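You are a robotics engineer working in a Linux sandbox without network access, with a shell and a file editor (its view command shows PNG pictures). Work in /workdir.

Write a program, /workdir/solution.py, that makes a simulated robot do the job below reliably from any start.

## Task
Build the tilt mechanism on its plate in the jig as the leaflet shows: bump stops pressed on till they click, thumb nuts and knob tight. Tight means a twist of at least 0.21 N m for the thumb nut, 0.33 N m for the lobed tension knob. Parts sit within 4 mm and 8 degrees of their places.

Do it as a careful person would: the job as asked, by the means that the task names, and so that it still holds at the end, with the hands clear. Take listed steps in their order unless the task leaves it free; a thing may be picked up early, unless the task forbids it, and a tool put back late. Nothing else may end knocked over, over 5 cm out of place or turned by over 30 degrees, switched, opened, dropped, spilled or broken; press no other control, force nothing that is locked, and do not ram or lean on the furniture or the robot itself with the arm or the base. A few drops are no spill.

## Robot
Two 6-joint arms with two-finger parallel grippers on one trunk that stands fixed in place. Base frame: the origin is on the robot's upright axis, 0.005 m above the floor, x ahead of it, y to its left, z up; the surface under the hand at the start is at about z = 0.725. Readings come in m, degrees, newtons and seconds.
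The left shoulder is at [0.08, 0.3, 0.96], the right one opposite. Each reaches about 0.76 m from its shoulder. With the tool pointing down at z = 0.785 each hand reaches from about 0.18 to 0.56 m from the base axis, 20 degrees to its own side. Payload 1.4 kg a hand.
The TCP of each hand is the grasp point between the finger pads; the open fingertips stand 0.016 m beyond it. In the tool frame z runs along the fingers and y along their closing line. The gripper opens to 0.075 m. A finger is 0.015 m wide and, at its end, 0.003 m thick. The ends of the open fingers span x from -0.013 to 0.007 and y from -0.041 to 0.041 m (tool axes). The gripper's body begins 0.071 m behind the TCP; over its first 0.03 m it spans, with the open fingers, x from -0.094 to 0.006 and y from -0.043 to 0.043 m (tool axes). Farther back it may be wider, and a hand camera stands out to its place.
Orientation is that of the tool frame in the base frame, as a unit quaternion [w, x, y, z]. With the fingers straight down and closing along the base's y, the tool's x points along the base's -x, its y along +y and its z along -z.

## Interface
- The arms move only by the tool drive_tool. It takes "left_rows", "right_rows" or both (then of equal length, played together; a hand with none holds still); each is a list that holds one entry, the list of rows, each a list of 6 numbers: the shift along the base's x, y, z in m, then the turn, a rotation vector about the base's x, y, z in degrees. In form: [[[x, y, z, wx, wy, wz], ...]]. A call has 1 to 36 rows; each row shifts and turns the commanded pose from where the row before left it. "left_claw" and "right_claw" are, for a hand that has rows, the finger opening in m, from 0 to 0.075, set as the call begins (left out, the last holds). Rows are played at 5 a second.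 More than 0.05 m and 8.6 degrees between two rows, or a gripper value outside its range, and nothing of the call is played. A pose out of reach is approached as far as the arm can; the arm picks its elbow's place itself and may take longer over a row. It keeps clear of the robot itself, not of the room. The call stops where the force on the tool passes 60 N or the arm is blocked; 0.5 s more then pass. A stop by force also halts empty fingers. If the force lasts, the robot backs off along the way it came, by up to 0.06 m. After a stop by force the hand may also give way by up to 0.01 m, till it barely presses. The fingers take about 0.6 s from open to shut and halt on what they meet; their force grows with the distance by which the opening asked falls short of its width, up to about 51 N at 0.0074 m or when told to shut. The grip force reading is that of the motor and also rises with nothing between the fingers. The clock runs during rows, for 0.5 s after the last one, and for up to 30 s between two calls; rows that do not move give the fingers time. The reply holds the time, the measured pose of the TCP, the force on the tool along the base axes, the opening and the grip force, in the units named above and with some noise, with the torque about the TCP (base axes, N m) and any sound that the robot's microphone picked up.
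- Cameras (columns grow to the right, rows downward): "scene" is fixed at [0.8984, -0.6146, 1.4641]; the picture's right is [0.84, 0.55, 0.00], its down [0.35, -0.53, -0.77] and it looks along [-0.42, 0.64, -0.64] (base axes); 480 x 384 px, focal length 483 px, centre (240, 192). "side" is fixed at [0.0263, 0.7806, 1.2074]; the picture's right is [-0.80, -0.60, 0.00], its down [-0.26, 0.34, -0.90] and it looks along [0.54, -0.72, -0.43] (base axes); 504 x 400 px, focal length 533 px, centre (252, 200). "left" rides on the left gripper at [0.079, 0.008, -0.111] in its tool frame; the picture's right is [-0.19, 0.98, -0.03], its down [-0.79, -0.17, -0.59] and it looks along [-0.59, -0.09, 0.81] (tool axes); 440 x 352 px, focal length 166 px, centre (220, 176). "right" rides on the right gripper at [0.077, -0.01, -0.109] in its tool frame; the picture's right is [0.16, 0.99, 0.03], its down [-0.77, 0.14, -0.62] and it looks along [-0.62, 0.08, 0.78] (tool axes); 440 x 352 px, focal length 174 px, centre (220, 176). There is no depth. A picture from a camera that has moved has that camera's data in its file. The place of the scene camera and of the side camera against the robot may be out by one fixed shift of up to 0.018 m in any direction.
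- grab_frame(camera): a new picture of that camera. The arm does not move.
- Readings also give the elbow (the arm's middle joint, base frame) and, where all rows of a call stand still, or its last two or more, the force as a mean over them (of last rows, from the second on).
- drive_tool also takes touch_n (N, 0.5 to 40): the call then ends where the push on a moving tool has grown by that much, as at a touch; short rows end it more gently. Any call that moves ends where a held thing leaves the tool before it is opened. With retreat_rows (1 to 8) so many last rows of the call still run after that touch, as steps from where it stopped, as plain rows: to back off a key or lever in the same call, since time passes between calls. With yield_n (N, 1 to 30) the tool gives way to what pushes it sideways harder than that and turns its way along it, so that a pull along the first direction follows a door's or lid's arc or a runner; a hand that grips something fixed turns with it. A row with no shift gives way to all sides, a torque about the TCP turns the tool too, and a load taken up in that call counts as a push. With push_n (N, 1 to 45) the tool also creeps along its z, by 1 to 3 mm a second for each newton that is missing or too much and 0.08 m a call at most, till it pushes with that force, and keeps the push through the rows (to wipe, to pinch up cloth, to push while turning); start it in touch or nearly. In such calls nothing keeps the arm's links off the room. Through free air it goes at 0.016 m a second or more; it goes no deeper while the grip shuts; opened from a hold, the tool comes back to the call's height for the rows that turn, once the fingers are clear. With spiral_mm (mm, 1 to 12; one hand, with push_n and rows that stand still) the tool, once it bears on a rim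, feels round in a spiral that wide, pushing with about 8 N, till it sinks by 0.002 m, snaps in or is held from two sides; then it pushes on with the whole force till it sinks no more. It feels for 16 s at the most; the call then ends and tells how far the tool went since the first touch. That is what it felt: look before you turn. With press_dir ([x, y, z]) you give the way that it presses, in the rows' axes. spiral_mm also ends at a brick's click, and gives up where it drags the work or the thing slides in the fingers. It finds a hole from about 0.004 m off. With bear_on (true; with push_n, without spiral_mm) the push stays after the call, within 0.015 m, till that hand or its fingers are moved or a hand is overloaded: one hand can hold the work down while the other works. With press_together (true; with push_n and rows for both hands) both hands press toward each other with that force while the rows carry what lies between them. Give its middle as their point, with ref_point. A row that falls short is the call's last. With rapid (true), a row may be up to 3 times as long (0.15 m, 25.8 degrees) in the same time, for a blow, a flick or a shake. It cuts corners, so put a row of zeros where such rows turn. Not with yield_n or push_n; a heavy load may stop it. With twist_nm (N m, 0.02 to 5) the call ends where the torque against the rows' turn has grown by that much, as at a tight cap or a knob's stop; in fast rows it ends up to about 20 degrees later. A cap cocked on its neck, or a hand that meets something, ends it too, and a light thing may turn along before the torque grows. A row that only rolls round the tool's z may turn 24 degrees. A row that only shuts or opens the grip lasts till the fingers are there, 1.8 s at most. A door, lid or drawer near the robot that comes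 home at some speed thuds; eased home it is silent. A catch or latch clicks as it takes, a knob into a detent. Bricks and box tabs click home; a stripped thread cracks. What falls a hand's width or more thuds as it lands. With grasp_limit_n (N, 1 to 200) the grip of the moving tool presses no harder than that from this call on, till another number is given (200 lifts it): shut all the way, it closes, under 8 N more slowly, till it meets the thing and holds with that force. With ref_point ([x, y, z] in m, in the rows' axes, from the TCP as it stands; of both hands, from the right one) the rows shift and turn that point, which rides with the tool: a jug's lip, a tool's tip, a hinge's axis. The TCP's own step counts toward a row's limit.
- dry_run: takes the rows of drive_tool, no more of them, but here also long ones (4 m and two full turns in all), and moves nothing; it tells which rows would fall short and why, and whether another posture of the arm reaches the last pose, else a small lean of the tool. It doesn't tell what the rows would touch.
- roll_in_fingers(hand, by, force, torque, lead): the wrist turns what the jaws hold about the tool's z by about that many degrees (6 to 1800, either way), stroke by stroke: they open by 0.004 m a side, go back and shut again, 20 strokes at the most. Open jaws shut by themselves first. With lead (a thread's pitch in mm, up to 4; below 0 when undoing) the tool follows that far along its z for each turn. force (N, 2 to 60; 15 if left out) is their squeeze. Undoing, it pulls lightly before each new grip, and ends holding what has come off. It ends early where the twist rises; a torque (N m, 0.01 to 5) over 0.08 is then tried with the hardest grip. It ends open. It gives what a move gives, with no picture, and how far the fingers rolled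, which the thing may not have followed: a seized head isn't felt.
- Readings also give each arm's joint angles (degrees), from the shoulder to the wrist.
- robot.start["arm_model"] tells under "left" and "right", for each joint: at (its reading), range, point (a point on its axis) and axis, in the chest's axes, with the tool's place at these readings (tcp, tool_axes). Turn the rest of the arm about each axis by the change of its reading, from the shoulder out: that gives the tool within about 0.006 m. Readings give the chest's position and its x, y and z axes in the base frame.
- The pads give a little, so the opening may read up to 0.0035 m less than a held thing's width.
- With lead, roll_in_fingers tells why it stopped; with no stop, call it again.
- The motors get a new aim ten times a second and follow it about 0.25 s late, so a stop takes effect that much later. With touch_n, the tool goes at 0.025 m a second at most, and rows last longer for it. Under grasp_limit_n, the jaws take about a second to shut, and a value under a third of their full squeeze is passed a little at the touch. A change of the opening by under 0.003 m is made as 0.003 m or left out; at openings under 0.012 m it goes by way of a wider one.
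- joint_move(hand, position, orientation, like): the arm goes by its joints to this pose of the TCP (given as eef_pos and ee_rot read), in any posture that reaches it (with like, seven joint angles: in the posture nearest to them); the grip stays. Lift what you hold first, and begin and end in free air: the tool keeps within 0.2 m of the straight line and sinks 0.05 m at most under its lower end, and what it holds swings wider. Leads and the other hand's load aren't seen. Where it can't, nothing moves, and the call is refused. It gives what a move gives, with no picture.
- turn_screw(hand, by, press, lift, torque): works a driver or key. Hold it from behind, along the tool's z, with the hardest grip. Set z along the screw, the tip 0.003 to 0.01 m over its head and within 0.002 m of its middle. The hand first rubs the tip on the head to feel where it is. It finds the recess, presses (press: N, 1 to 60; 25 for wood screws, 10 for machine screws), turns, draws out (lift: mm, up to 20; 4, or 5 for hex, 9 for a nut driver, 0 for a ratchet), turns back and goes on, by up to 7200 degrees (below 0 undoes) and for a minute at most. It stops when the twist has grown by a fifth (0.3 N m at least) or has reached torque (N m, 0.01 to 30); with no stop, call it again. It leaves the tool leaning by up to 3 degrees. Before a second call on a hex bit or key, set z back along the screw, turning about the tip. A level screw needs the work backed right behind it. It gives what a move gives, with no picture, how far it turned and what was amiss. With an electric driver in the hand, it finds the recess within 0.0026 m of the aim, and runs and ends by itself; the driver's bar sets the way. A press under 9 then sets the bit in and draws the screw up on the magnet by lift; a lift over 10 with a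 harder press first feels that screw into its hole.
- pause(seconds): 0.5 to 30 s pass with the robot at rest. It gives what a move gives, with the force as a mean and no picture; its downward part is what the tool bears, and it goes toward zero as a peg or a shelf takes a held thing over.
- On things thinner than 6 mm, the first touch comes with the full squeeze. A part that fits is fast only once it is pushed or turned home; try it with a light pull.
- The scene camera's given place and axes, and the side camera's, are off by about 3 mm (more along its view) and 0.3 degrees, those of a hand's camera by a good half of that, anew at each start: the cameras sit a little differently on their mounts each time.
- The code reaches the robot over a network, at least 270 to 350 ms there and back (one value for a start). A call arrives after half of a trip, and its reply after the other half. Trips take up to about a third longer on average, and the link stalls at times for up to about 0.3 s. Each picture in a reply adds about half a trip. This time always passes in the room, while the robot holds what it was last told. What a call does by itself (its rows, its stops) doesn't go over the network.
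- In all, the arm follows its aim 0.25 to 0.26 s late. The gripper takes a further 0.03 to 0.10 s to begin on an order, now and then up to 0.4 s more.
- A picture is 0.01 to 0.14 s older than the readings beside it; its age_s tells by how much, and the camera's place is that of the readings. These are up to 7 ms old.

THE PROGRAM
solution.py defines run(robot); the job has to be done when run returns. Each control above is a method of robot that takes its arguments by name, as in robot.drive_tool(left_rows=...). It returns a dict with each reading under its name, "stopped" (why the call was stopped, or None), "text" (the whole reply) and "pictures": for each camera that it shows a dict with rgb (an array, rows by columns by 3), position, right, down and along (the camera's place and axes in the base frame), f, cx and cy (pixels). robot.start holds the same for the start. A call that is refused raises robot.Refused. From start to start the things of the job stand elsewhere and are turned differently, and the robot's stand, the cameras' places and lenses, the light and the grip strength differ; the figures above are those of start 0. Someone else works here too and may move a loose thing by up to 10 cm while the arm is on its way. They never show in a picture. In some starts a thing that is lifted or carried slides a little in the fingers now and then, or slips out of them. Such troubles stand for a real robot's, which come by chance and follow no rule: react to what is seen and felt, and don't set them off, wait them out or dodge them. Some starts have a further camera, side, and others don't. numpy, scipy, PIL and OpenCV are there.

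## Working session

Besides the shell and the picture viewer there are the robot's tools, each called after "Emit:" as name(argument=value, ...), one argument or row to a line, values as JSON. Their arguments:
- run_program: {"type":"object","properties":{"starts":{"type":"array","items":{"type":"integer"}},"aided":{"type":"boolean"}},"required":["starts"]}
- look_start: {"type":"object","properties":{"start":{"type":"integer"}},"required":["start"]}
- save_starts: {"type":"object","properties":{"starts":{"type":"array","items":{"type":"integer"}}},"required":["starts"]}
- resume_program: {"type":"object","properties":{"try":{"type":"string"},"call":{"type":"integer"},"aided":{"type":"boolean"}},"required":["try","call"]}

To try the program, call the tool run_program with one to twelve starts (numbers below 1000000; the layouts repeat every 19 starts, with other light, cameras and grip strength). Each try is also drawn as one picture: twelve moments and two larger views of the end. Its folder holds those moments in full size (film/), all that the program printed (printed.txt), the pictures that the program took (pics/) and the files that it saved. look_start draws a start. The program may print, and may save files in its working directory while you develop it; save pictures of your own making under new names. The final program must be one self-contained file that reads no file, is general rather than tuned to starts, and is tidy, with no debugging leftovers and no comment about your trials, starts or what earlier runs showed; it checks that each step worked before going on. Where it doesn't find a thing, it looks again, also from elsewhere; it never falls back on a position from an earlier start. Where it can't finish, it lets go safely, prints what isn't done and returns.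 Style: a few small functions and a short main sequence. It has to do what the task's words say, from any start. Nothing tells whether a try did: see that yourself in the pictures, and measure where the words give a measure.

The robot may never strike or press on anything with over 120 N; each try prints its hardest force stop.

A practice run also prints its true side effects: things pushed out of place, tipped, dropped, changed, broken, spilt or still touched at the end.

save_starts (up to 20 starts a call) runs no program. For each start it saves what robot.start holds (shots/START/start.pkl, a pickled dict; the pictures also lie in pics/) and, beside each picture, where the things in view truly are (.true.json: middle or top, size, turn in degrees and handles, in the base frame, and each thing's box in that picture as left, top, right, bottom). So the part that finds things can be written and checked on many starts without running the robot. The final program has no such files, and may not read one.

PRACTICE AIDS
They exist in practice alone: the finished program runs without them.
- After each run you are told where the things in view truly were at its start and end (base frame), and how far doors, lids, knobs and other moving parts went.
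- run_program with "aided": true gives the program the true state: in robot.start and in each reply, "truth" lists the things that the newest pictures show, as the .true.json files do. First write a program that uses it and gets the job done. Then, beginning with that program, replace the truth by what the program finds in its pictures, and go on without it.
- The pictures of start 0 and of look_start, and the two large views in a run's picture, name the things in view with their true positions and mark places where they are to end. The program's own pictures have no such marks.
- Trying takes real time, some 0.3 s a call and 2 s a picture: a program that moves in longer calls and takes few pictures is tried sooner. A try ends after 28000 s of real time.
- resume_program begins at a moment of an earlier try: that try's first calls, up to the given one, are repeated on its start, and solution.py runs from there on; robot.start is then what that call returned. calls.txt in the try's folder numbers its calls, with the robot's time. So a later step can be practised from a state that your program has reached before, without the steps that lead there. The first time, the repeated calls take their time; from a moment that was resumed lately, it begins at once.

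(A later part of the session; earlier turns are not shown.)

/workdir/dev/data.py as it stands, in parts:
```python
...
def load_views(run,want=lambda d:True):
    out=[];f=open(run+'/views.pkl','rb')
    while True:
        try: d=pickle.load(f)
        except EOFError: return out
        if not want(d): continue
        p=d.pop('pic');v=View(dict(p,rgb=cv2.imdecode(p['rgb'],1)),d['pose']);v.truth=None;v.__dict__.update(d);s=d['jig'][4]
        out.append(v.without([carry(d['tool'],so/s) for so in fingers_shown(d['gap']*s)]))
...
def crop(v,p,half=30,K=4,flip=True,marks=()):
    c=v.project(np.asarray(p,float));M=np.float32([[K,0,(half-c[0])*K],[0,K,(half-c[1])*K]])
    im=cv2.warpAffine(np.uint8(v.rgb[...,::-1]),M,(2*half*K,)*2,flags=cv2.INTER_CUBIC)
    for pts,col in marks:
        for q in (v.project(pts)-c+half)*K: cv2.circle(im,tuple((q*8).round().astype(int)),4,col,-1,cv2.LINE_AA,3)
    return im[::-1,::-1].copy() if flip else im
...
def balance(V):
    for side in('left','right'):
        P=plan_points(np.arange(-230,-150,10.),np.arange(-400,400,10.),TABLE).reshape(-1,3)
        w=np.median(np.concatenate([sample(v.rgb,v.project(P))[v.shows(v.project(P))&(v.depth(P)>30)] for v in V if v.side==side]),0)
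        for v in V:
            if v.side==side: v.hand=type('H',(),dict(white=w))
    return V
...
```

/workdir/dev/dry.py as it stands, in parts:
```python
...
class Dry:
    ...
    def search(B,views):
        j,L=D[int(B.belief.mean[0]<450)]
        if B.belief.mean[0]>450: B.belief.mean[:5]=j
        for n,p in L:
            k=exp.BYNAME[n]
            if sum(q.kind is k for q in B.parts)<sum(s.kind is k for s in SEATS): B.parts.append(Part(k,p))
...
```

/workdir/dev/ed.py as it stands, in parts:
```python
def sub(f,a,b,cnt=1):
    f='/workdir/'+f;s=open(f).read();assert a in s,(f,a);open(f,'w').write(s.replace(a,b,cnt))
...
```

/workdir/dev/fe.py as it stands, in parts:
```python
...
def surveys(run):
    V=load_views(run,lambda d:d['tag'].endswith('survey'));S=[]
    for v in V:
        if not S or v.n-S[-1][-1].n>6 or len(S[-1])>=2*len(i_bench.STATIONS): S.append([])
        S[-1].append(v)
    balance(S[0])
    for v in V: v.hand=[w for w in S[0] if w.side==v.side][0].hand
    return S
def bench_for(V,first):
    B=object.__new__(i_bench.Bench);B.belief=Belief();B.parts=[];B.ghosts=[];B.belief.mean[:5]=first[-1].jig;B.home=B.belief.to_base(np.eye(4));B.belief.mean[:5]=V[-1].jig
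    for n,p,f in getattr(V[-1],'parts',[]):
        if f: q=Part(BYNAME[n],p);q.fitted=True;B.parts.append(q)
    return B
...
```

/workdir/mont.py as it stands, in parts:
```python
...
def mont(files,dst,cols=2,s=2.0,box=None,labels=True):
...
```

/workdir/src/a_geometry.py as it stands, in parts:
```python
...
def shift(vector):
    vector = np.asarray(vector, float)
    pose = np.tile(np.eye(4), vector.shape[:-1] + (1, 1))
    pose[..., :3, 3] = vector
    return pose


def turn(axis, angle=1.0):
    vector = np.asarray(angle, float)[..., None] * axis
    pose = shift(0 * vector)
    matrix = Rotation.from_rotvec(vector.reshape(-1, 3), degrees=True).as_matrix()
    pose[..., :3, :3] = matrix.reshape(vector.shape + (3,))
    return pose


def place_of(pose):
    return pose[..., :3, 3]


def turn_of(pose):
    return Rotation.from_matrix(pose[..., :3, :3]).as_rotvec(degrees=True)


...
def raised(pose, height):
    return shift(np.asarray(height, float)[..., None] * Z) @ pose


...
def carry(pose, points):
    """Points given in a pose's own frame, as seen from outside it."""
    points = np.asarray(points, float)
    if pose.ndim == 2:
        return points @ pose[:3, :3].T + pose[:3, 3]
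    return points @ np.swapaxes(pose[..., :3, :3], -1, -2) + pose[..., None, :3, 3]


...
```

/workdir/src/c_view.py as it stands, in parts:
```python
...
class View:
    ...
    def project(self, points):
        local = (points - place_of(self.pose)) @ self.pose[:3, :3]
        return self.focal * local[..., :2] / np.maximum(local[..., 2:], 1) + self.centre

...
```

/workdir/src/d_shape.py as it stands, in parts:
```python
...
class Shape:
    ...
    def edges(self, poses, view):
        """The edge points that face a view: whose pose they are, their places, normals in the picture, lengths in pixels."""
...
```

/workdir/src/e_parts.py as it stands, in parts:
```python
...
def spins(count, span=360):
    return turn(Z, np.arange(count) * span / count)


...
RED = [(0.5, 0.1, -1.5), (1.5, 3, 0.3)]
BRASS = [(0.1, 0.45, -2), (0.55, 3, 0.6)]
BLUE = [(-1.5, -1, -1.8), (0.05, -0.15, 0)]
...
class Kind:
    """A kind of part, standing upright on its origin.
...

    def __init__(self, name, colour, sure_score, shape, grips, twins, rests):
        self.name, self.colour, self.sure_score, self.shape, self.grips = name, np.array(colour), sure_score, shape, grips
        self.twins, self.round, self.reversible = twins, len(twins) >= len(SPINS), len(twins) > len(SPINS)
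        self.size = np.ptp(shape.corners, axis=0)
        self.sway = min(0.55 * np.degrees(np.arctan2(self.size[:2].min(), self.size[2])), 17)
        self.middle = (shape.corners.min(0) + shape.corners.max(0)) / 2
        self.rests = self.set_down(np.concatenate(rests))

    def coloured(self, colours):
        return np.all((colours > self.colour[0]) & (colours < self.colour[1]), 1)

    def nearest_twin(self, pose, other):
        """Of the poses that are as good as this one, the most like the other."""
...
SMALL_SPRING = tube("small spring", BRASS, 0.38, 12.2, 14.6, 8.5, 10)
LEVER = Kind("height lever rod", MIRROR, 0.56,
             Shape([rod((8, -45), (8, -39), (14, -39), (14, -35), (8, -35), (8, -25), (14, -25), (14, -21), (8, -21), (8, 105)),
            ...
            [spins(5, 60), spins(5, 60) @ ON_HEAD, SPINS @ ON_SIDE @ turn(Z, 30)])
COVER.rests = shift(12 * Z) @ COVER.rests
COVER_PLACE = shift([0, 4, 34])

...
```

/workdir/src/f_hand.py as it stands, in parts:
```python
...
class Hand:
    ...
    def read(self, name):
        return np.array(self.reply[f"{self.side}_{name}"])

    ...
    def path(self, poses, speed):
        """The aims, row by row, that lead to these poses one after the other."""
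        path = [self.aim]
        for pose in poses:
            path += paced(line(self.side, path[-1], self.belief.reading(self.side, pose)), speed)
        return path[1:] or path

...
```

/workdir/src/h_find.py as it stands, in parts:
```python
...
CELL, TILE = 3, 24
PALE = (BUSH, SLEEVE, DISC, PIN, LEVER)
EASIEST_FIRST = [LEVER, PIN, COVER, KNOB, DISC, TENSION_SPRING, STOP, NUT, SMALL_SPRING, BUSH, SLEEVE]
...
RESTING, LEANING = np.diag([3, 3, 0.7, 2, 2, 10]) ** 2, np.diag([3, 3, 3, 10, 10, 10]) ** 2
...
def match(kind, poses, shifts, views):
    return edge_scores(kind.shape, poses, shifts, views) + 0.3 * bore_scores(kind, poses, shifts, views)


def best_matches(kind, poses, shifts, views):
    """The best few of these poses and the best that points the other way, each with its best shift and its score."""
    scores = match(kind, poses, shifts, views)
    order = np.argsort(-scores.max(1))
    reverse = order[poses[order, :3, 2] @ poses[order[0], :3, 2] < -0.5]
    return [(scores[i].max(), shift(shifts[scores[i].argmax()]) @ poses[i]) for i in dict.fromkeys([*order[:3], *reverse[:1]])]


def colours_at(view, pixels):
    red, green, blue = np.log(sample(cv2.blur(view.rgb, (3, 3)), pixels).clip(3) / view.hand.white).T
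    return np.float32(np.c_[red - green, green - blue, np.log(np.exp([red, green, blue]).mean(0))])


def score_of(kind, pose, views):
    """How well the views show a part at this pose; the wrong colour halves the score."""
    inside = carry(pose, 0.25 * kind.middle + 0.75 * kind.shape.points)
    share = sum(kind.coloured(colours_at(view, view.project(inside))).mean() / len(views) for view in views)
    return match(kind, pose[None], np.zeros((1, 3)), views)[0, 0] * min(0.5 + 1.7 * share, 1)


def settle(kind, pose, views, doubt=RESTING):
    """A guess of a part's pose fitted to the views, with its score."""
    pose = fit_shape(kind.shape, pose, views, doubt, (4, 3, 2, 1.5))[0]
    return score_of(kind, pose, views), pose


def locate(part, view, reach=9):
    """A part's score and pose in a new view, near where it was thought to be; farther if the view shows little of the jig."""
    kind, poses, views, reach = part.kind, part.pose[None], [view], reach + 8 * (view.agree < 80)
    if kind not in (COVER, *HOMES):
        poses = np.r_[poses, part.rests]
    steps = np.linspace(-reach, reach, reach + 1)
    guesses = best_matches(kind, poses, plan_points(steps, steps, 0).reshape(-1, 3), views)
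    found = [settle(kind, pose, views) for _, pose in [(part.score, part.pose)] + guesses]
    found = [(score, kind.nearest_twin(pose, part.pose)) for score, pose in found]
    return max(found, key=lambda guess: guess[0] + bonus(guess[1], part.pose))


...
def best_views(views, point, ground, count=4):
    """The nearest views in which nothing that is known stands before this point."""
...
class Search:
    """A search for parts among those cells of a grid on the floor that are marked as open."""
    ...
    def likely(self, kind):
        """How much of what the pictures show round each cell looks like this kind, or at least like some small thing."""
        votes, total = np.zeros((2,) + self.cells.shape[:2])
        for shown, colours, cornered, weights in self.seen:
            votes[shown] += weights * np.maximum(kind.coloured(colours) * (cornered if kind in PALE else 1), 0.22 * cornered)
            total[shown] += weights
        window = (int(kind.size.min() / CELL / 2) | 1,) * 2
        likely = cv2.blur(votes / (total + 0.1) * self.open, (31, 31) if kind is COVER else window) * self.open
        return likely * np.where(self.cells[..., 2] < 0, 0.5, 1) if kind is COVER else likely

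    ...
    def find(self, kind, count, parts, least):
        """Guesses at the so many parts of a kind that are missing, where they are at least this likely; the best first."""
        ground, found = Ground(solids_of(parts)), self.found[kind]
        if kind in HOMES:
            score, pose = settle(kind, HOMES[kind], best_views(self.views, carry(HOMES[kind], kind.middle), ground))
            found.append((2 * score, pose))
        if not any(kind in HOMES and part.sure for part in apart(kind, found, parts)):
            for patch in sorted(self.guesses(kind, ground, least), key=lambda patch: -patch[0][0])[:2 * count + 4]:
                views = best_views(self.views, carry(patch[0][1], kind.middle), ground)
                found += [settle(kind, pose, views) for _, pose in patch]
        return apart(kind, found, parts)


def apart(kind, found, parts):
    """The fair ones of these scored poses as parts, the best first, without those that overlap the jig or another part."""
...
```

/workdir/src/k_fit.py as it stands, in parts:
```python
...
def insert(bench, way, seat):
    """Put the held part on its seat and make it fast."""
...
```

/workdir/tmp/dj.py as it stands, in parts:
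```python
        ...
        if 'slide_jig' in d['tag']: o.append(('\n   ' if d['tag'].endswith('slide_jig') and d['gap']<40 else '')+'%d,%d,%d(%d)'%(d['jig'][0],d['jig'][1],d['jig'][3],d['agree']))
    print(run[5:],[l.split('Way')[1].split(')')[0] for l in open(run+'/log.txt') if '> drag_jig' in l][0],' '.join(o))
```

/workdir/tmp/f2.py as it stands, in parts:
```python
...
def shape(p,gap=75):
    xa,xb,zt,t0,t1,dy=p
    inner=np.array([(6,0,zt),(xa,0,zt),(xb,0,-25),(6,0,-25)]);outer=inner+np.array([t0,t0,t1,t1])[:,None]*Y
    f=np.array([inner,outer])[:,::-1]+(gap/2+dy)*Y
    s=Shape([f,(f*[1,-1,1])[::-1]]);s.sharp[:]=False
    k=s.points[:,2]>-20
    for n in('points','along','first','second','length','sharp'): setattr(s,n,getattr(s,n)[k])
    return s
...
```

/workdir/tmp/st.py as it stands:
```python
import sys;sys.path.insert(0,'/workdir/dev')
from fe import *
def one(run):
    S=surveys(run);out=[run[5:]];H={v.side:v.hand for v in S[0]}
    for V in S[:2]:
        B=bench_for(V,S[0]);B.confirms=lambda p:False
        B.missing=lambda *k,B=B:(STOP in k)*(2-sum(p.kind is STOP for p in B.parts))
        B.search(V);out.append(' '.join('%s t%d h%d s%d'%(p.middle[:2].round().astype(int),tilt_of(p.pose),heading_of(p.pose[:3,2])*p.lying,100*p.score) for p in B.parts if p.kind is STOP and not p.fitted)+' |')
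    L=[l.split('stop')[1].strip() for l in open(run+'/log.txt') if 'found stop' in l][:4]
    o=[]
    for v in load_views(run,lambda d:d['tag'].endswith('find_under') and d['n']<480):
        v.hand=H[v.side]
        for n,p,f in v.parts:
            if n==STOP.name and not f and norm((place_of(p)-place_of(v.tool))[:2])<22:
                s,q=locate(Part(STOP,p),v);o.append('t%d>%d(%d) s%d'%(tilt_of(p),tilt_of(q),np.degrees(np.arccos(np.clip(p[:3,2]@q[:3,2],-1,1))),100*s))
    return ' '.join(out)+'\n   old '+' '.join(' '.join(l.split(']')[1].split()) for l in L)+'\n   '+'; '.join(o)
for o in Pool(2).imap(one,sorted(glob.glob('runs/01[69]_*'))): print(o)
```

```bash
cd /workdir && dev/cr 023_start19 50,273,13 70 3 621-640 && cat dev/data.py | head -70
```

```text
import os;os.environ['OMP_NUM_THREADS']=os.environ['OPENBLAS_NUM_THREADS']='1'
import sys,glob,pickle;sys.path[:0]=['/workdir/src','/workdir/dev','/workdir']
from h_find import *
from harness import load_calls
from mont import mont
import util
np.set_printoptions(precision=2,suppress=True,linewidth=200)
KINDS=EASIEST_FIRST;BYNAME={k.name:k for k in KINDS};COUNT={k:sum(s.kind is k for s in SEATS) for k in KINDS}
def load_views(run,want=lambda d:True):
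    out=[];f=open(run+'/views.pkl','rb')
    while True:
        try: d=pickle.load(f)
        except EOFError: return out
        if not want(d): continue
        p=d.pop('pic');v=View(dict(p,rgb=cv2.imdecode(p['rgb'],1)),d['pose']);v.truth=None;v.__dict__.update(d);s=d['jig'][4]
        out.append(v.without([carry(d['tool'],so/s) for so in fingers_shown(d['gap']*s)]))
def things(views):
    "distinct true things seen in these views, latest first"
    out=[]
    for v in views[::-1]:
        for t in v.truth or []:
            if not any(t['name']==o['name'] and norm(np.subtract(t['centre'],o['centre']))<.012 for o in out): out.append(t)
    return out
LEVER_MID=np.array([29,353.3,19.5])
def true_frame(T,s):
    N={t['name']:t for t in T};lv=N['height lever rod'];c=1e3*np.array(lv['centre']);yaw=(lv['yaw']+90+90)%180-90
    if 'thrust disc' in N:
        y=heading_of(c-1e3*np.array(N['thrust disc']['centre']))-heading_of(LEVER_MID-[92,-235,0])
        if abs(y-yaw)<1.2: yaw=y
    return shift(c)@turn(Z,yaw)@shift(-LEVER_MID*s)
def true_parts(views):
    T=things(views);s=views[-1].jig[4];J=true_frame(T,s)
    return [dict(t,mid=carry(inv(J),1e3*np.array(t['centre']))/s,yawj=t['yaw']-turn_of(J)[2]) for t in T]
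def crop(v,p,half=30,K=4,flip=True,marks=()):
    c=v.project(np.asarray(p,float));M=np.float32([[K,0,(half-c[0])*K],[0,K,(half-c[1])*K]])
    im=cv2.warpAffine(np.uint8(v.rgb[...,::-1]),M,(2*half*K,)*2,flags=cv2.INTER_CUBIC)
    for pts,col in marks:
        for q in (v.project(pts)-c+half)*K: cv2.circle(im,tuple((q*8).round().astype(int)),4,col,-1,cv2.LINE_AA,3)
    return im[::-1,::-1].copy() if flip else im
def label(im,t): cv2.putText(im,str(t),(2,11),0,.4,(0,0,0),3);cv2.putText(im,str(t),(2,11),0,.4,(0,255,255));return im
def balance(V):
    for side in('left','right'):
        P=plan_points(np.arange(-230,-150,10.),np.arange(-400,400,10.),TABLE).reshape(-1,3)
        w=np.median(np.concatenate([sample(v.rgb,v.project(P))[v.shows(v.project(P))&(v.depth(P)>30)] for v in V if v.side==side]),0)
        for v in V:
            if v.side==side: v.hand=type('H',(),dict(white=w))
    return V
STARTS=[0,3,4,5,7,8,9,10,13,14,16,18]
```

View /workdir/tmp/a.png

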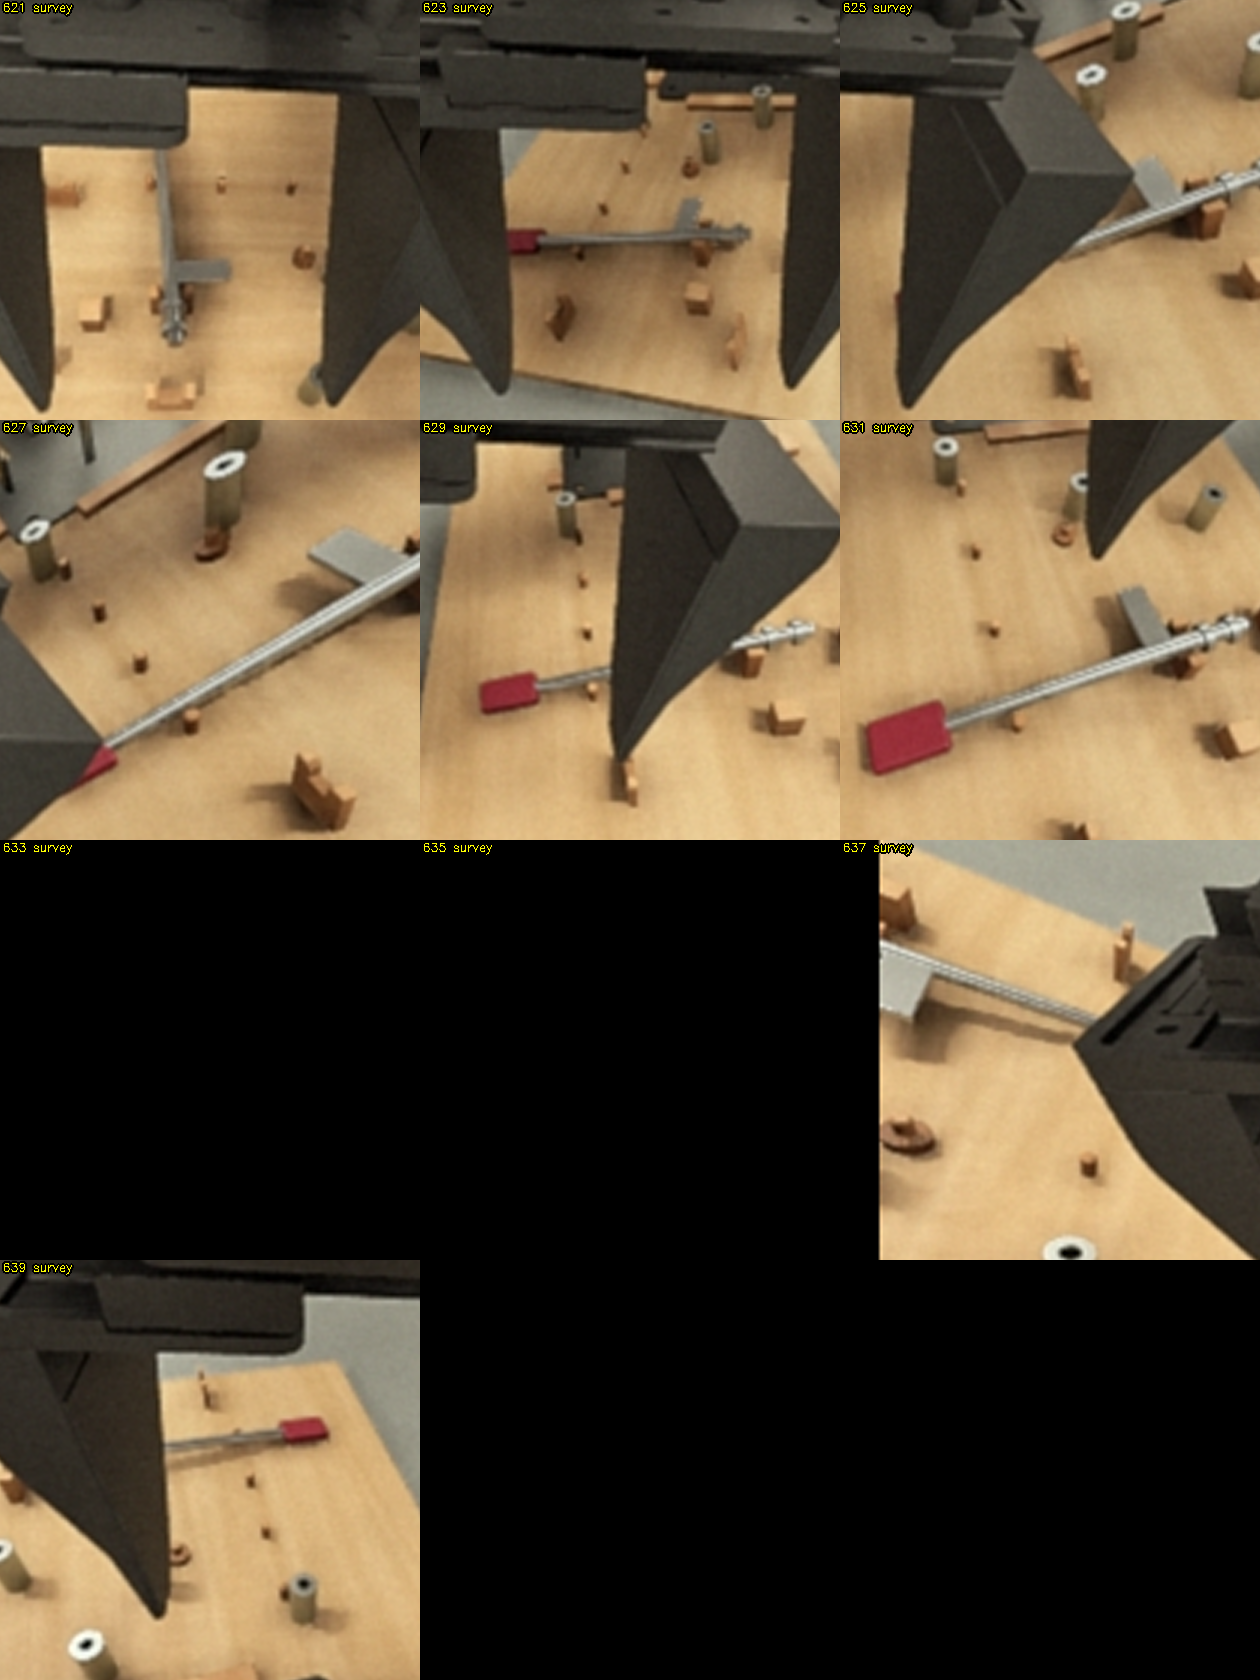

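```bash
cd /workdir && for f in runs/01[5-9]_*/log.txt runs/023_*/log.txt; do awk -v f=$f '/> move_part/{p=$5} /held thing left/{print f, $1, p, $3,$4,$6,$7,$8,$9}' $f; done | sed 's/runs\///;s/\/log.txt//' | cut -c1-120; ls -d runs/01[5-9]_* runs/023_* | wc -l
```

```text
016_start30 291 bush[171.7 l glide [171.9 218.5 51. ]
019_start32 824 nut[ r glide [ 1.3 -180.5 87.
023_start19 615 rod[ l glide [ 56. 233.9 59.6]
45
```

```bash
cd /workdir && for f in runs/01[5-9]_*/log.txt runs/023_*/log.txt; do awk -v f=$f '/> move_part/{p=$5} /slipped out/&&/feel_hold/{print f, $1, p, "slipped"} /> put_back/{print f,$1,p,"put_back"}' $f; done | sed 's/runs\///;s/\/log.txt//' | cut -c1-120; grep -h "hold moved" runs/01[69]_*/log.txt runs/023_*/log.txt | sed -E 's/.*\[//; s/\]//' | awk '{m=sqrt($1*$1+$2*$2+$3*$3); r=sqrt($4*$4+$5*$5+$6*$6); n++; if(m>2.5||r>4)c++} END{print n,c}'
```

```text
015_start1 481 stop[-80.5 put_back
015_start5 1175 knob[ put_back
015_start5 1304 knob[ put_back
015_start5 1439 knob[ put_back
015_start5 1581 knob[ put_back
016_start19 1012 cover[ put_back
016_start23 907 nut[ put_back
016_start23 1036 nut[ put_back
016_start23 1357 nut[ put_back
016_start30 292 bush[171.7 slipped
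016_start30 292 bush[171.7 put_back
019_start21 749 nut[ put_back
019_start24 540 cover[ put_back
019_start24 620 cover[ put_back
019_start28 336 stop[-49.2 put_back
019_start32 824 nut[ put_back
019_start52 364 stop[-94.6 put_back
019_start52 455 stop[-93.9 put_back
019_start52 547 stop[-91.7 put_back
019_start52 634 stop[-90.7 put_back
019_start52 726 stop[-89.1 put_back
019_start52 815 stop[-86.7 put_back
019_start52 904 stop[-85.1 put_back
019_start52 990 stop[-82.9 put_back
019_start52 1079 stop[-83. put_back
019_start52 1169 stop[-81.7 put_back
019_start52 1257 stop[-81.5 put_back
019_start52 1352 stop[-81.1 put_back
019_start52 1447 stop[-79.5 put_back
019_start52 1538 stop[-78.4 put_back
019_start52 1628 stop[-76.9 put_back
023_start19 615 rod[ put_back
023_start64 573 sleeve[ put_back
1688 49
```

```bash
cd /workdir && cat > tmp/pad.py <<'E'
import sys;sys.path.insert(0,'/workdir/dev')
from fe import *
for run in sorted(glob.glob('runs/023_*')+glob.glob('runs/019_*')):
    if not os.path.exists(run+'/views.pkl'): continue
    V=balance(load_views(run,lambda d:d['n']<56));P=carry(HOMES[LEVER],[[122,0,3],[115,4,3],[130,-4,3]])
    C=np.concatenate([colours_at(v,v.project(P)) for v in best_views(V,P[0],BARE)])
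    print(run,np.percentile(C,[10,50,90],axis=0).T.round(2).tolist())
E
python3 tmp/pad.py
```

```text
runs/019_start20 [[1.11, 1.14, 1.18], [0.29, 0.32, 0.36], [-1.02, -0.83, -0.62]]
runs/019_start21 [[1.26, 1.47, 1.52], [-0.02, -0.0, 0.0], [-0.55, -0.5, -0.4]]
runs/019_start23 [[1.17, 1.24, 1.26], [0.13, 0.15, 0.18], [-0.81, -0.65, -0.5]]
runs/019_start24 [[1.0, 1.06, 1.12], [0.42, 0.51, 0.59], [-0.83, -0.71, -0.66]]
runs/019_start28 [[1.01, 1.26, 1.32], [0.39, 0.46, 0.52], [-0.86, -0.59, -0.47]]
runs/019_start31 [[0.99, 1.06, 1.11], [-0.25, -0.23, -0.22], [-0.85, -0.77, -0.65]]
runs/019_start32 [[1.07, 1.15, 1.25], [-0.16, -0.13, -0.11], [-1.06, -0.89, -0.76]]
runs/019_start52 [[0.0, 0.63, 1.29], [-0.24, -0.11, 0.01], [-1.22, -0.66, -0.43]]
runs/019_start53 [[1.22, 1.28, 1.32], [0.07, 0.08, 0.1], [-0.79, -0.75, -0.72]]
runs/019_start54 [[1.2, 1.32, 1.37], [-0.34, -0.29, -0.23], [-0.78, -0.67, -0.56]]
runs/023_start19 [[1.11, 1.21, 1.24], [-0.33, -0.31, -0.27], [-0.63, -0.57, -0.52]]
runs/023_start21 [[1.26, 1.48, 1.52], [-0.02, -0.01, 0.01], [-0.56, -0.5, -0.4]]
runs/023_start31 [[0.98, 1.06, 1.1], [-0.25, -0.23, -0.21], [-0.86, -0.77, -0.65]]
runs/023_start43 [[1.34, 1.43, 1.47], [0.15, 0.19, 0.2], [-0.53, -0.46, -0.4]]
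runs/023_start47 [[1.24, 1.46, 1.59], [0.05, 0.1, 0.13], [-1.03, -0.84, -0.65]]
runs/023_start51 [[1.1, 1.25, 1.29], [-0.17, -0.15, -0.1], [-0.99, -0.8, -0.57]]
runs/023_start52 [[0.0, 0.64, 1.29], [-0.24, -0.11, 0.01], [-1.32, -0.68, -0.43]]
runs/023_start55 [[1.07, 1.18, 1.29], [-0.08, -0.07, -0.05], [-0.65, -0.55, -0.34]]
runs/023_start64 [[1.28, 1.38, 1.5], [-0.01, 0.01, 0.04], [-1.07, -0.68, -0.5]]
runs/023_start73 [[0.95, 1.03, 1.08], [0.09, 0.11, 0.13], [-0.72, -0.6, -0.47]]
```

```bash
cd /workdir && cp -r src old/src_023
cat > tmp/e.py <<'E'
import sys;sys.path.insert(0,'dev')
from ed import *
sub('e_parts','''BRASS = [''','''CRIMSON = [(0.8, -0.6, -1.6), (2.5, 0.8, 0.1)]
BRASS = [''')
sub('e_parts','''    def coloured(self, colours):
        return np.all((colours > self.colour[0]) & (colours < self.colour[1]), 1)

''','')
sub('e_parts','name, np.array(colour), sure_score','name, colour, sure_score')
sub('e_parts','''COVER.rests = shift(12 * Z) @ COVER.rests
''','''# The cover is looked for on its rails, and the lever round its crimson paddle.
COVER.rests, LEVER.rests = raised(COVER.rests, 12), raised(spins(96), 5) @ turn(Y, 3) @ shift(-122 * X)
''')
sub('h_find','PALE = (BUSH, SLEEVE, DISC, PIN, LEVER)','PALE, LONG = (BUSH, SLEEVE, DISC, PIN), (LEVER, COVER)')
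sub('h_find','''def score_of(''','''def within(colour, colours):
    return np.all((colours > colour[0]) & (colours < colour[1]), 1)


def score_of(''')
sub('h_find','kind.coloured(colours_at(view, view.project(inside)))','within(kind.colour, colours_at(view, view.project(inside)))')
sub('h_find','''            votes[shown] += weights * np.maximum(kind.coloured(colours) * (cornered if kind in PALE else 1), 0.22 * cornered)
''','''            alike = within(CRIMSON if kind is LEVER else kind.colour, colours) * (cornered if kind in PALE else 1)
            votes[shown] += weights * np.maximum(alike, 0.22 * cornered)
''')
sub('h_find','''def locate(''','''def propped(kind, pose, views):
    """The same for a long part that may lie askew on other things: it is jiggled, ever more finely, to where it matches best."""
    random, reach = np.random.default_rng(0), norm(kind.size * (1 - np.eye(3)), axis=1) / 2
    for scale in np.geomspace(7, 1.5, 7):
        steps = scale * np.r_[[0 * Z], random.normal(size=(30, 3))]
        poses = pose @ shift(kind.middle) @ turn(np.degrees(steps / reach)) @ shift(-kind.middle)
        pose = best_matches(kind, poses, 0.7 * steps, views)[0][1]
    return settle(kind, pose, views, LEANING)


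def locate(''')
sub('h_find','''                found += [settle(kind, pose, views) for _, pose in patch]
''','''                found += [(propped if kind in LONG and least < 0.5 else settle)(kind, pose, views) for _, pose in patch]
''')
E
cat dev/ed.py; python3 tmp/e.py; grep -n coloured -r src dev/*.py tmp/st.py | grep -v pyc
cat > tmp/lv.py <<'E'
import sys;sys.path.insert(0,'/workdir/dev')
from fe import *
run='runs/023_start19';S=surveys(run);print([V[-1].n for V in S]);ims=[]
for V in S[-4:-1]:
    B=bench_for(V,S[0]);B.confirms=lambda p:print('weak',p.kind.name,p.score,p.middle) ;t=time.process_time();B.search(V);print(time.process_time()-t)
    for p in B.parts:
        if p.kind is LEVER:
            print(p.score,place_of(p.pose),turn_of(p.pose))
            ims+=[crop(v,p.middle,80,3,marks=[(LEVER.shape.edges(p.pose[None],v)[1],(0,255,0))]) for v in best_views(V,p.middle,BARE,2)]
mont(ims,'tmp/a.png',3,1)
E
python3 tmp/lv.py
```

```text
def sub(f,a,b,cnt=1):
    f='/workdir/'+f;s=open(f).read();assert a in s,(f,a);open(f,'w').write(s.replace(a,b,cnt))
def between(f,a,b,new):
    f='/workdir/'+f;s=open(f).read();i=s.index(a);j=s.index(b,i) if b else len(s);open(f,'w').write(s[:i]+new+s[j:])
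src/h_find.py:80:    share = sum(kind.coloured(colours_at(view, view.project(inside))).mean() / len(views) for view in views)
src/h_find.py:138:            votes[shown] += weights * np.maximum(kind.coloured(colours) * (cornered if kind in PALE else 1), 0.22 * cornered)
src/e_parts.py:51:    def coloured(self, colours):
[54, 131, 266, 411, 672, 728, 784, 840, 896]
weak height lever rod 0.2973111000027505 [ 57.55 284.6    4.38]
73.970248126
weak height lever rod 0.30928540159521395 [ 56.88 284.21   4.76]
71.57079622700002
weak height lever rod 0.2916842439693517 [ 56.77 284.41   4.79]
93.08097397700001Traceback (most recent call last):
  File "/workdir/tmp/e.py", line 3, in <module>
    sub('e_parts','''BRASS = [''','''CRIMSON = [(0.8, -0.6, -1.6), (2.5, 0.8, 0.1)]
    ~~~^^^^^^^^^^^^^^^^^^^^^^^^^^^^^^^^^^^^^^^^^^^^^^^^^^^^^^^^^^^^^^^^^^^^^^^^^^^^
    BRASS = [''')
    ^^^^^^^^^^^^^
  File "/workdir/dev/ed.py", line 2, in sub
    f='/workdir/'+f;s=open(f).read();assert a in s,(f,a);open(f,'w').write(s.replace(a,b,cnt))
                      ~~~~^^^
FileNotFoundError: [Errno 2] No such file or directory: '/workdir/e_parts'
grep: src/__pycache__/e_parts.cpython-313.pyc: binary file matches
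grep: src/__pycache__/h_find.cpython-313.pyc: binary file matches
Traceback (most recent call last):
  File "/workdir/tmp/lv.py", line 10, in <module>
    mont(ims,'tmp/a.png',3,1)
    ~~~~^^^^^^^^^^^^^^^^^^^^^
  File "/workdir/mont.py", line 10, in mont
    H=max(i.shape[0] for i in ims);W=max(i.shape[1] for i in ims)
ValueError: max() iterable argument is empty
```

```bash
cd /workdir && cat > dev/ed.py <<'E'
def path(f): return '/workdir/'+(f if '.' in f else 'src/%s.py'%f)
def sub(f,a,b,cnt=1):
    f=path(f);s=open(f).read();assert a in s,(f,a);open(f,'w').write(s.replace(a,b,cnt))
def between(f,a,b,new):
    f=path(f);s=open(f).read();i=s.index(a);j=s.index(b,i) if b else len(s);open(f,'w').write(s[:i]+new+s[j:])
E
python3 tmp/e.py && python3 tmp/lv.py
```

```text
[54, 131, 266, 411, 672, 728, 784, 840, 896]
weak height lever rod 0.428463352717407 [ 48.29 288.16  13.11]
49.243114614
weak height lever rod 0.3290193679232797 [ 49.95 289.81  11.01]
52.425209309
weak height lever rod 0.29878294963623186 [ 52.2  289.44  10.06]
weak height lever rod 0.28732312096048224 [ -41.09 -406.02    4.61]
52.398557311000005Traceback (most recent call last):
  File "/workdir/tmp/lv.py", line 10, in <module>
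    mont(ims,'tmp/a.png',3,1)
    ~~~~^^^^^^^^^^^^^^^^^^^^^
  File "/workdir/mont.py", line 10, in mont
    H=max(i.shape[0] for i in ims);W=max(i.shape[1] for i in ims)
ValueError: max() iterable argument is empty
```

```bash
cd /workdir && cat > tmp/lv.py <<'E'
import sys;sys.path.insert(0,'/workdir/dev')
from fe import *
run='runs/023_start19';S=surveys(run);ims=[]
_f=h_find.Search.find
def find(s,kind,*a):
    t=time.process_time();r=_f(s,kind,*a)
    if time.process_time()-t>3: print('  ',kind.name,a[-1],'%.0fs'%(time.process_time()-t))
    return r
h_find.Search.find=find
for V in S[-4:-1]:
    B=bench_for(V,S[0]);W=[];B.confirms=lambda p:W.append(p) ;B.search(V)
    for p in [p for p in B.parts+W if p.kind is LEVER][:1]:
            print(p.score,place_of(p.pose),turn_of(p.pose),match(LEVER,p.pose[None],np.zeros((1,3)),best_views(V,p.middle,BARE)))
            ims+=[crop(v,p.middle,80,3,marks=[(LEVER.shape.edges(p.pose[None],v)[1],(0,255,0))]) for v in best_views(V,p.middle,BARE,3)]
mont(ims,'tmp/a.png',3,1)
E
python3 tmp/lv.py
```

```text
   mechanism cover 0.5 10s
   tension knob 0.5 5s
   spacer sleeve 0.5 4s
   height lever rod 0.2 26s
0.428463352717407 [  0.56 296.06  15.73] [-4.75  4.14  4.78] [[0.43]]
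   mechanism cover 0.5 7s
   tension knob 0.5 5s
   spacer sleeve 0.5 4s
   height lever rod 0.2 31s
0.3290193679232797 [  2.36 298.84  11.83] [-7.07  2.56  3.35] [[0.33]]
   mechanism cover 0.5 8s
   tension knob 0.5 5s
   spacer sleeve 0.5 4s
   height lever rod 0.2 30s
0.29878294963623186 [  4.56 298.07  11.7 ] [-2.29  2.48  3.82] [[0.3]]
```

View /workdir/tmp/a.png

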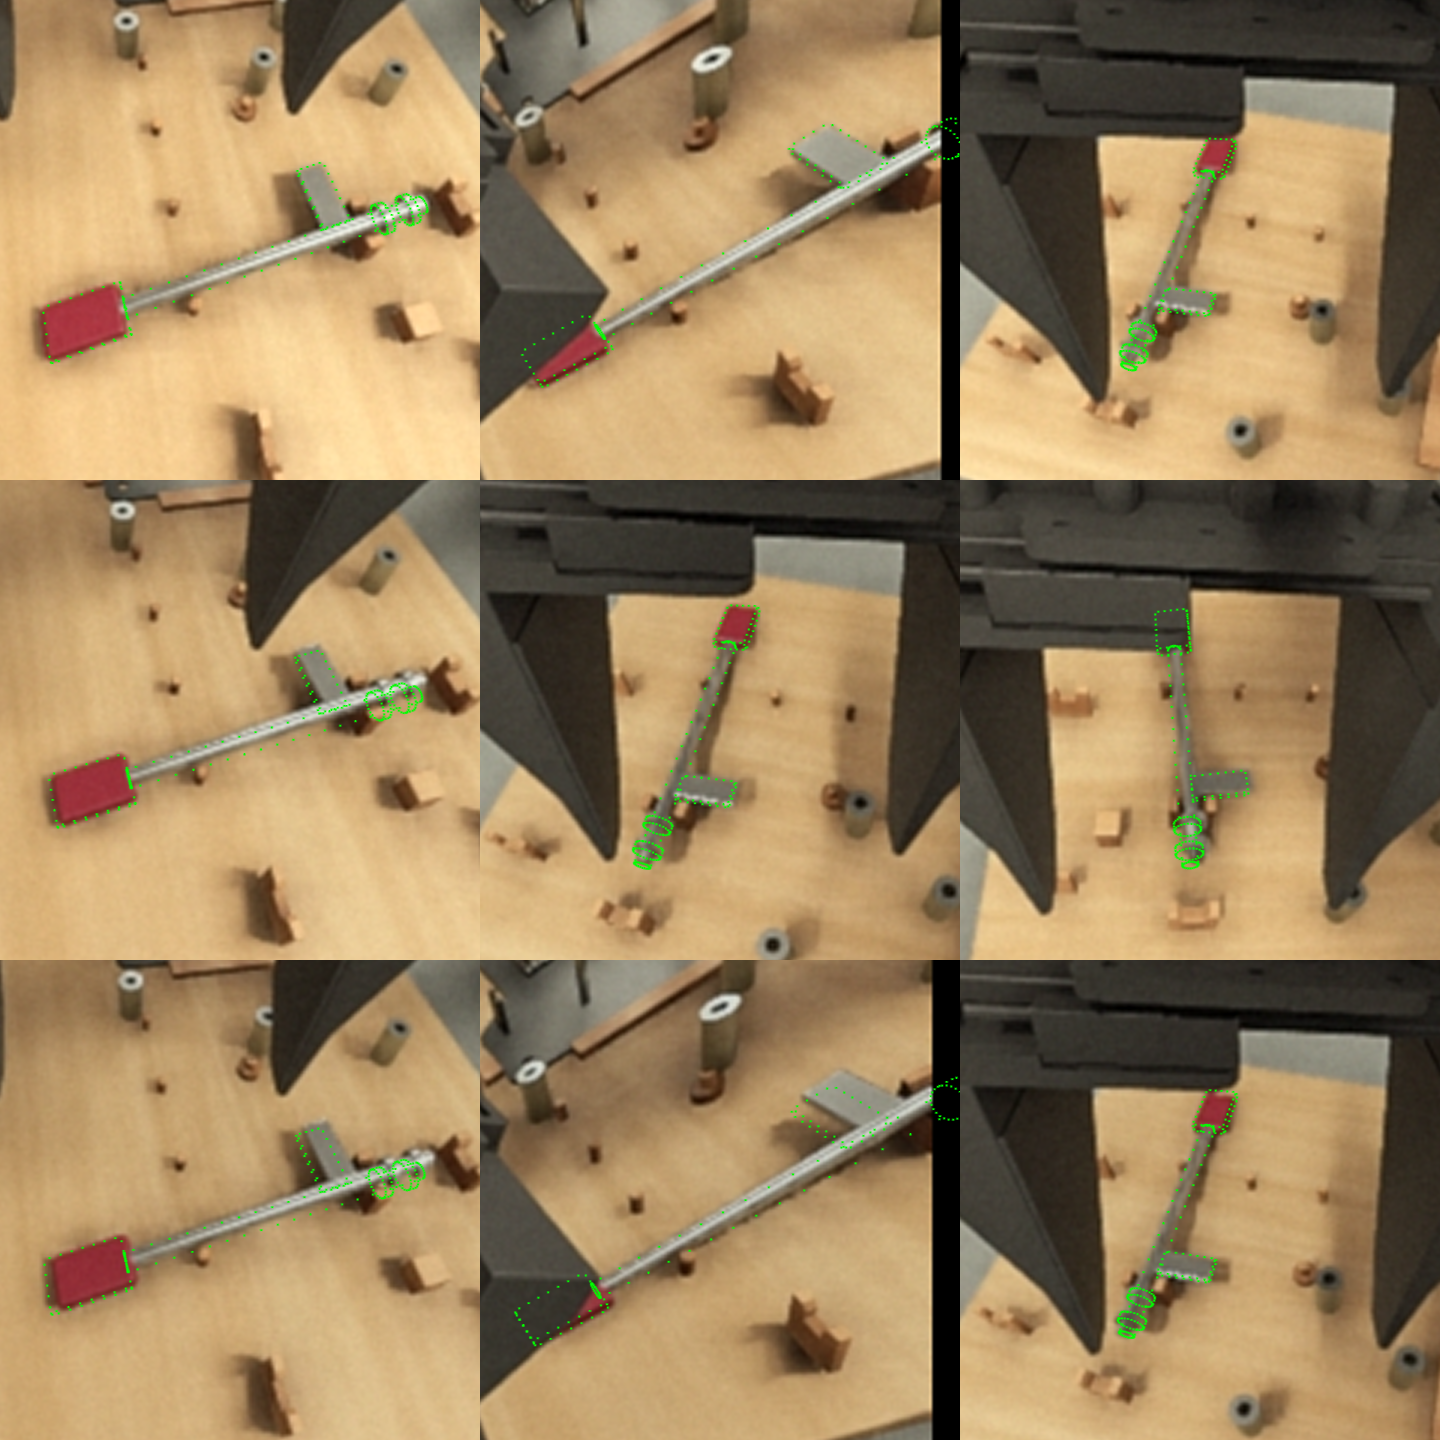

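```bash
cd /workdir && cat > tmp/e.py <<'E'
import sys;sys.path.insert(0,'dev')
from ed import *
between('h_find','def propped(','def locate(','''def propped(kind, pose, views):
    """The same for a long part that may lie askew on other things: it is rolled and swung about either end, ever more finely."""
    length, width, up = np.eye(3)[np.argsort(-kind.size)]
    steps = np.linspace(-1, 1, 9)
    swings = np.r_[[a * width + b * up for a, b in product(steps, steps)], 4 * np.outer(steps, length)]
    for angle, end in product((8, 4, 2), (0.4, -0.4)):
        pivot = shift(kind.middle + end * kind.size * length)
        pose = best_matches(kind, pose @ pivot @ turn(angle * swings) @ inv(pivot), angle / 3 * np.r_[[0 * Z], np.eye(3), -np.eye(3)], views)[0][1]
    return settle(kind, pose, views, LEANING)


''')
sub('e_parts','Kind("height lever rod", MIRROR, 0.56','Kind("height lever rod", MIRROR, 0.42')
sub('h_find','found.append((2 * score, pose))','found.append((1.7 * score, pose))')
E
python3 tmp/e.py && python3 tmp/lv.py; grep -h "found \(rod\|pin\|disc\)" runs/01[69]_*/log.txt runs/023_*/log.txt | sed -E 's/.*found +([a-z]+).* s([0-9.]+)/\1 \2/' | sort | awk '{a[$1]=a[$1]" "$2} END{for(k in a){n=split(a[k],b," "); print k,n,b[1],b[2],b[3],b[4],b[5],b[6],b[8],b[10],b[int(n/2)],b[n]}}'
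```

```text
   mechanism cover 0.5 9s
   tension knob 0.5 5s
   spacer sleeve 0.5 4s
0.428463352717407 [  0.56 296.06  15.73] [-4.75  4.14  4.78] [[0.43]]
   mechanism cover 0.5 7s
   tension knob 0.5 5s
   spacer sleeve 0.5 4s
   height lever rod 0.2 33s
0.3290193679232797 [  2.36 298.84  11.83] [-7.07  2.56  3.35] [[0.33]]
   mechanism cover 0.5 8s
   tension knob 0.5 4s
   spacer sleeve 0.5 4s
   height lever rod 0.2 32s
0.29878294963623186 [  4.56 298.07  11.7 ] [-2.29  2.48  3.82] [[0.3]]
rod 78 0.65 0.70 0.77 0.77 0.78 0.78 0.80 0.82 0.97 1.15
pin 76 0.43 0.43 0.48 0.52 0.52 0.53 0.56 0.57 0.70 0.99
disc 97 1.17 1.41 1.41 1.47 1.48 1.49 1.51 1.52 1.65 1.76
```

```bash
cd /workdir && cat > tmp/lv2.py <<'E'
import sys;sys.path.insert(0,'/workdir/dev')
from fe import *
run='runs/023_start19';S=surveys(run);ims=[]
_p=h_find.propped
def propped(kind,pose,views):
    r=_p(kind,pose,views);print(carry(pose,[122,0,0]).round(),turn_of(pose).round(),'%.2f'%score_of(kind,pose,views),'->','%.2f'%r[0],place_of(r[1]).round(),turn_of(r[1]).round(),[v.n for v in views]);return r
h_find.propped=propped
i_bench.EASIEST_FIRST=[LEVER]
for V in S[-3:-2]:
    B=bench_for(V,S[0]);W=[];B.confirms=lambda p:W.append(p) ;B.search(V)
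E
python3 tmp/lv2.py
```

```text
[  37. -393.    5.] [-0.  3. 11.] 0.19 -> 0.21 [ -82. -407.    0.] [2. 0. 8.] [762, 768, 760, 770]
[  37. -393.    5.] [ -5.   0. 172.] 0.19 -> 0.24 [ 161. -404.   -1.] [  4.   5. 175.] [762, 768, 760, 770]
[  31. -393.    5.] [-0.  3. 15.] 0.16 -> 0.22 [ -92. -409.   -1.] [ 9. -1.  9.] [762, 768, 760, 770]
[ 169. -261.    5.] [ 0.  3. -4.] 0.14 -> 0.21 [  52. -254.    6.] [  0. -11. -15.] [770, 784, 766, 768]
[ 169. -261.    5.] [ 0.  3. -7.] 0.14 -> 0.17 [  51. -250.    3.] [-9. -3. -7.] [770, 784, 766, 768]
[ 166. -261.    5.] [  1.   3. -22.] 0.10 -> 0.19 [  64. -202.   -4.] [  8.  -7. -28.] [770, 784, 766, 768]
[  73. -102.    9.] [  2.   3. -79.] 0.16 -> 0.23 [55. 18.  9.] [  7.   3. -80.] [778, 780, 784, 753]
[  76. -102.    9.] [  2.   3. -75.] 0.11 -> 0.18 [52. 18.  9.] [-20.  23. -77.] [778, 780, 784, 753]
[  73. -102.    9.] [  2.   2. -82.] 0.10 -> 0.22 [51. 17. 14.] [  9.   2. -83.] [778, 780, 784, 753]
[ 160. -183.    5.] [-1.  3. 52.] 0.05 -> 0.08 [  75. -266.   25.] [-23.   4.  43.] [770, 778, 784, 768]
[ 160. -183.    5.] [-1.  3. 49.] 0.01 -> 0.09 [  75. -266.   26.] [-20.   6.  43.] [770, 778, 784, 768]
[ 160. -183.    5.] [-1.  3. 45.] 0.00 -> 0.09 [  64. -249.   -9.] [-0. -4. 31.] [770, 778, 784, 768]
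[-68. 111.   9.] [   5.    0. -176.] 0.14 -> 0.22 [ 54. 121.  13.] [   8.  -26. -174.] [745, 751, 757, 733]
[-68. 111.   9.] [   5.    0. -172.] 0.14 -> 0.18 [ 49. 132.  37.] [  24.  -34. -168.] [745, 751, 757, 733]
[-68. 108.   9.] [   4.    0. -169.] 0.10 -> 0.20 [ 56. 118.   8.] [   4.  -37. -173.] [745, 751, 757, 733]
[-47.   6.   9.] [-2.  3. 79.] 0.08 -> 0.13 [ -75. -108.   -6.] [ -9. -17.  75.] [778, 780, 782, 784]
[-47.   6.   9.] [-2.  3. 67.] 0.12 -> 0.15 [ -92. -107.    5.] [10.  7. 68.] [778, 780, 782, 784]
[-47.   9.   9.] [-2.  3. 71.] 0.09 -> 0.16 [ -90. -108.    9.] [-2. -5. 61.] [778, 780, 782, 784]
```

```bash
cd /workdir && cat > tmp/e.py <<'E'
import sys;sys.path.insert(0,'dev')
from ed import *
sub('h_find','''                found += [(propped if kind in LONG and least < 0.5 else settle)(kind, pose, views) for _, pose in patch]
''','''                found += [settle(kind, pose, views) for _, pose in patch]
            for part in apart(kind, found, parts)[:2 * (kind in LONG)]:
                found.append(propped(kind, part.pose, best_views(self.views, part.middle, ground)))
''')
E
python3 tmp/e.py && sed -i 's/S\[-3:-2\]/S[-5:]/' tmp/lv2.py && python3 tmp/lv2.py
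```

```text
[125. 305.   4.] [-2.  3.  6.] 0.29 -> 0.46 [  1. 296.  17.] [-3.  5.  4.] [631, 627, 645, 621]
[122. 306.   7.] [-5.  4.  5.] 0.43 -> 0.45 [  1. 297.  17.] [-4.  5.  5.] [687, 683, 701, 677]
[124. 306.   6.] [-7.  3.  3.] 0.33 -> 0.46 [  2. 296.  18.] [-1.  5.  4.] [743, 757, 733, 739]
[126. 306.   6.] [-2.  2.  4.] 0.30 -> 0.45 [  1. 297.  18.] [-2.  5.  4.] [799, 795, 813, 789]
[124. 306.   6.] [-5.  3.  4.] 0.33 -> 0.45 [  1. 296.  17.] [-4.  5.  4.] [855, 851, 869, 845]
```

```bash
cd /workdir && cat > tmp/e.py <<'E'
import sys;sys.path.insert(0,'dev')
from ed import *
sub('h_find','''            for part in apart(kind, found, parts)[:2 * (kind in LONG)]:
                found.append(propped(kind, part.pose, best_views(self.views, part.middle, ground)))
''','''            doubtful = [part for part in apart(kind, found, parts)[:2] if kind in LONG and part.score < 0.6]
            found += [propped(kind, part.pose, best_views(self.views, part.middle, ground)) for part in doubtful]
''')
sub('h_find','found.append((1.7 * score, pose))','found.append((2 * score, pose))')
E
python3 tmp/e.py; cat > tmp/hm.py <<'E'
import sys;sys.path.insert(0,'/workdir/dev')
from fe import *
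def one(run):
    out=[]
    for V in surveys(run):
        fitted={n for n,p,f in V[-1].parts if f}
        for k in HOMES:
            if k.name in fitted or (k is LEVER and run.endswith('023_start19') and V[-1].n>620):
                out.append((k.name,round(float(2*settle(k,HOMES[k],best_views(V,carry(HOMES[k],k.middle),BARE))[0]),2)))
    return out
R=sum(Pool(2).map(one,[r for r in sorted(glob.glob('runs/023_*')+glob.glob('runs/01[569]_*')) if os.path.exists(r+'/views.pkl')]),[])
for k in HOMES: print(k.name,sorted(s for n,s in R if n==k.name))
E
python3 tmp/hm.py
```

```text
pivot pin [0.0, 0.03, 0.03, 0.06, 0.06, 0.07, 0.07, 0.07, 0.07, 0.08, 0.09, 0.09, 0.09, 0.09, 0.1, 0.1, 0.1, 0.1, 0.1, 0.1, 0.1, 0.1, 0.1, 0.1, 0.11, 0.11, 0.11, 0.11, 0.11, 0.12, 0.12, 0.12, 0.13, 0.14, 0.15, 0.16, 0.17, 0.19, 0.22]
height lever rod [-0.05, -0.04, -0.04, -0.04, -0.03, -0.03, -0.02, -0.02, -0.01, -0.01, -0.0, -0.0, 0.0, 0.01, 0.01, 0.01, 0.02, 0.02, 0.02, 0.03, 0.03, 0.03, 0.03, 0.04, 0.04, 0.04, 0.04, 0.05, 0.05, 0.06, 0.06, 0.07, 0.07, 0.07, 0.08, 0.08, 0.08]
thrust disc [0.16, 0.16, 0.18, 0.2, 0.2, 0.21, 0.21, 0.21, 0.22, 0.25, 0.26]
```

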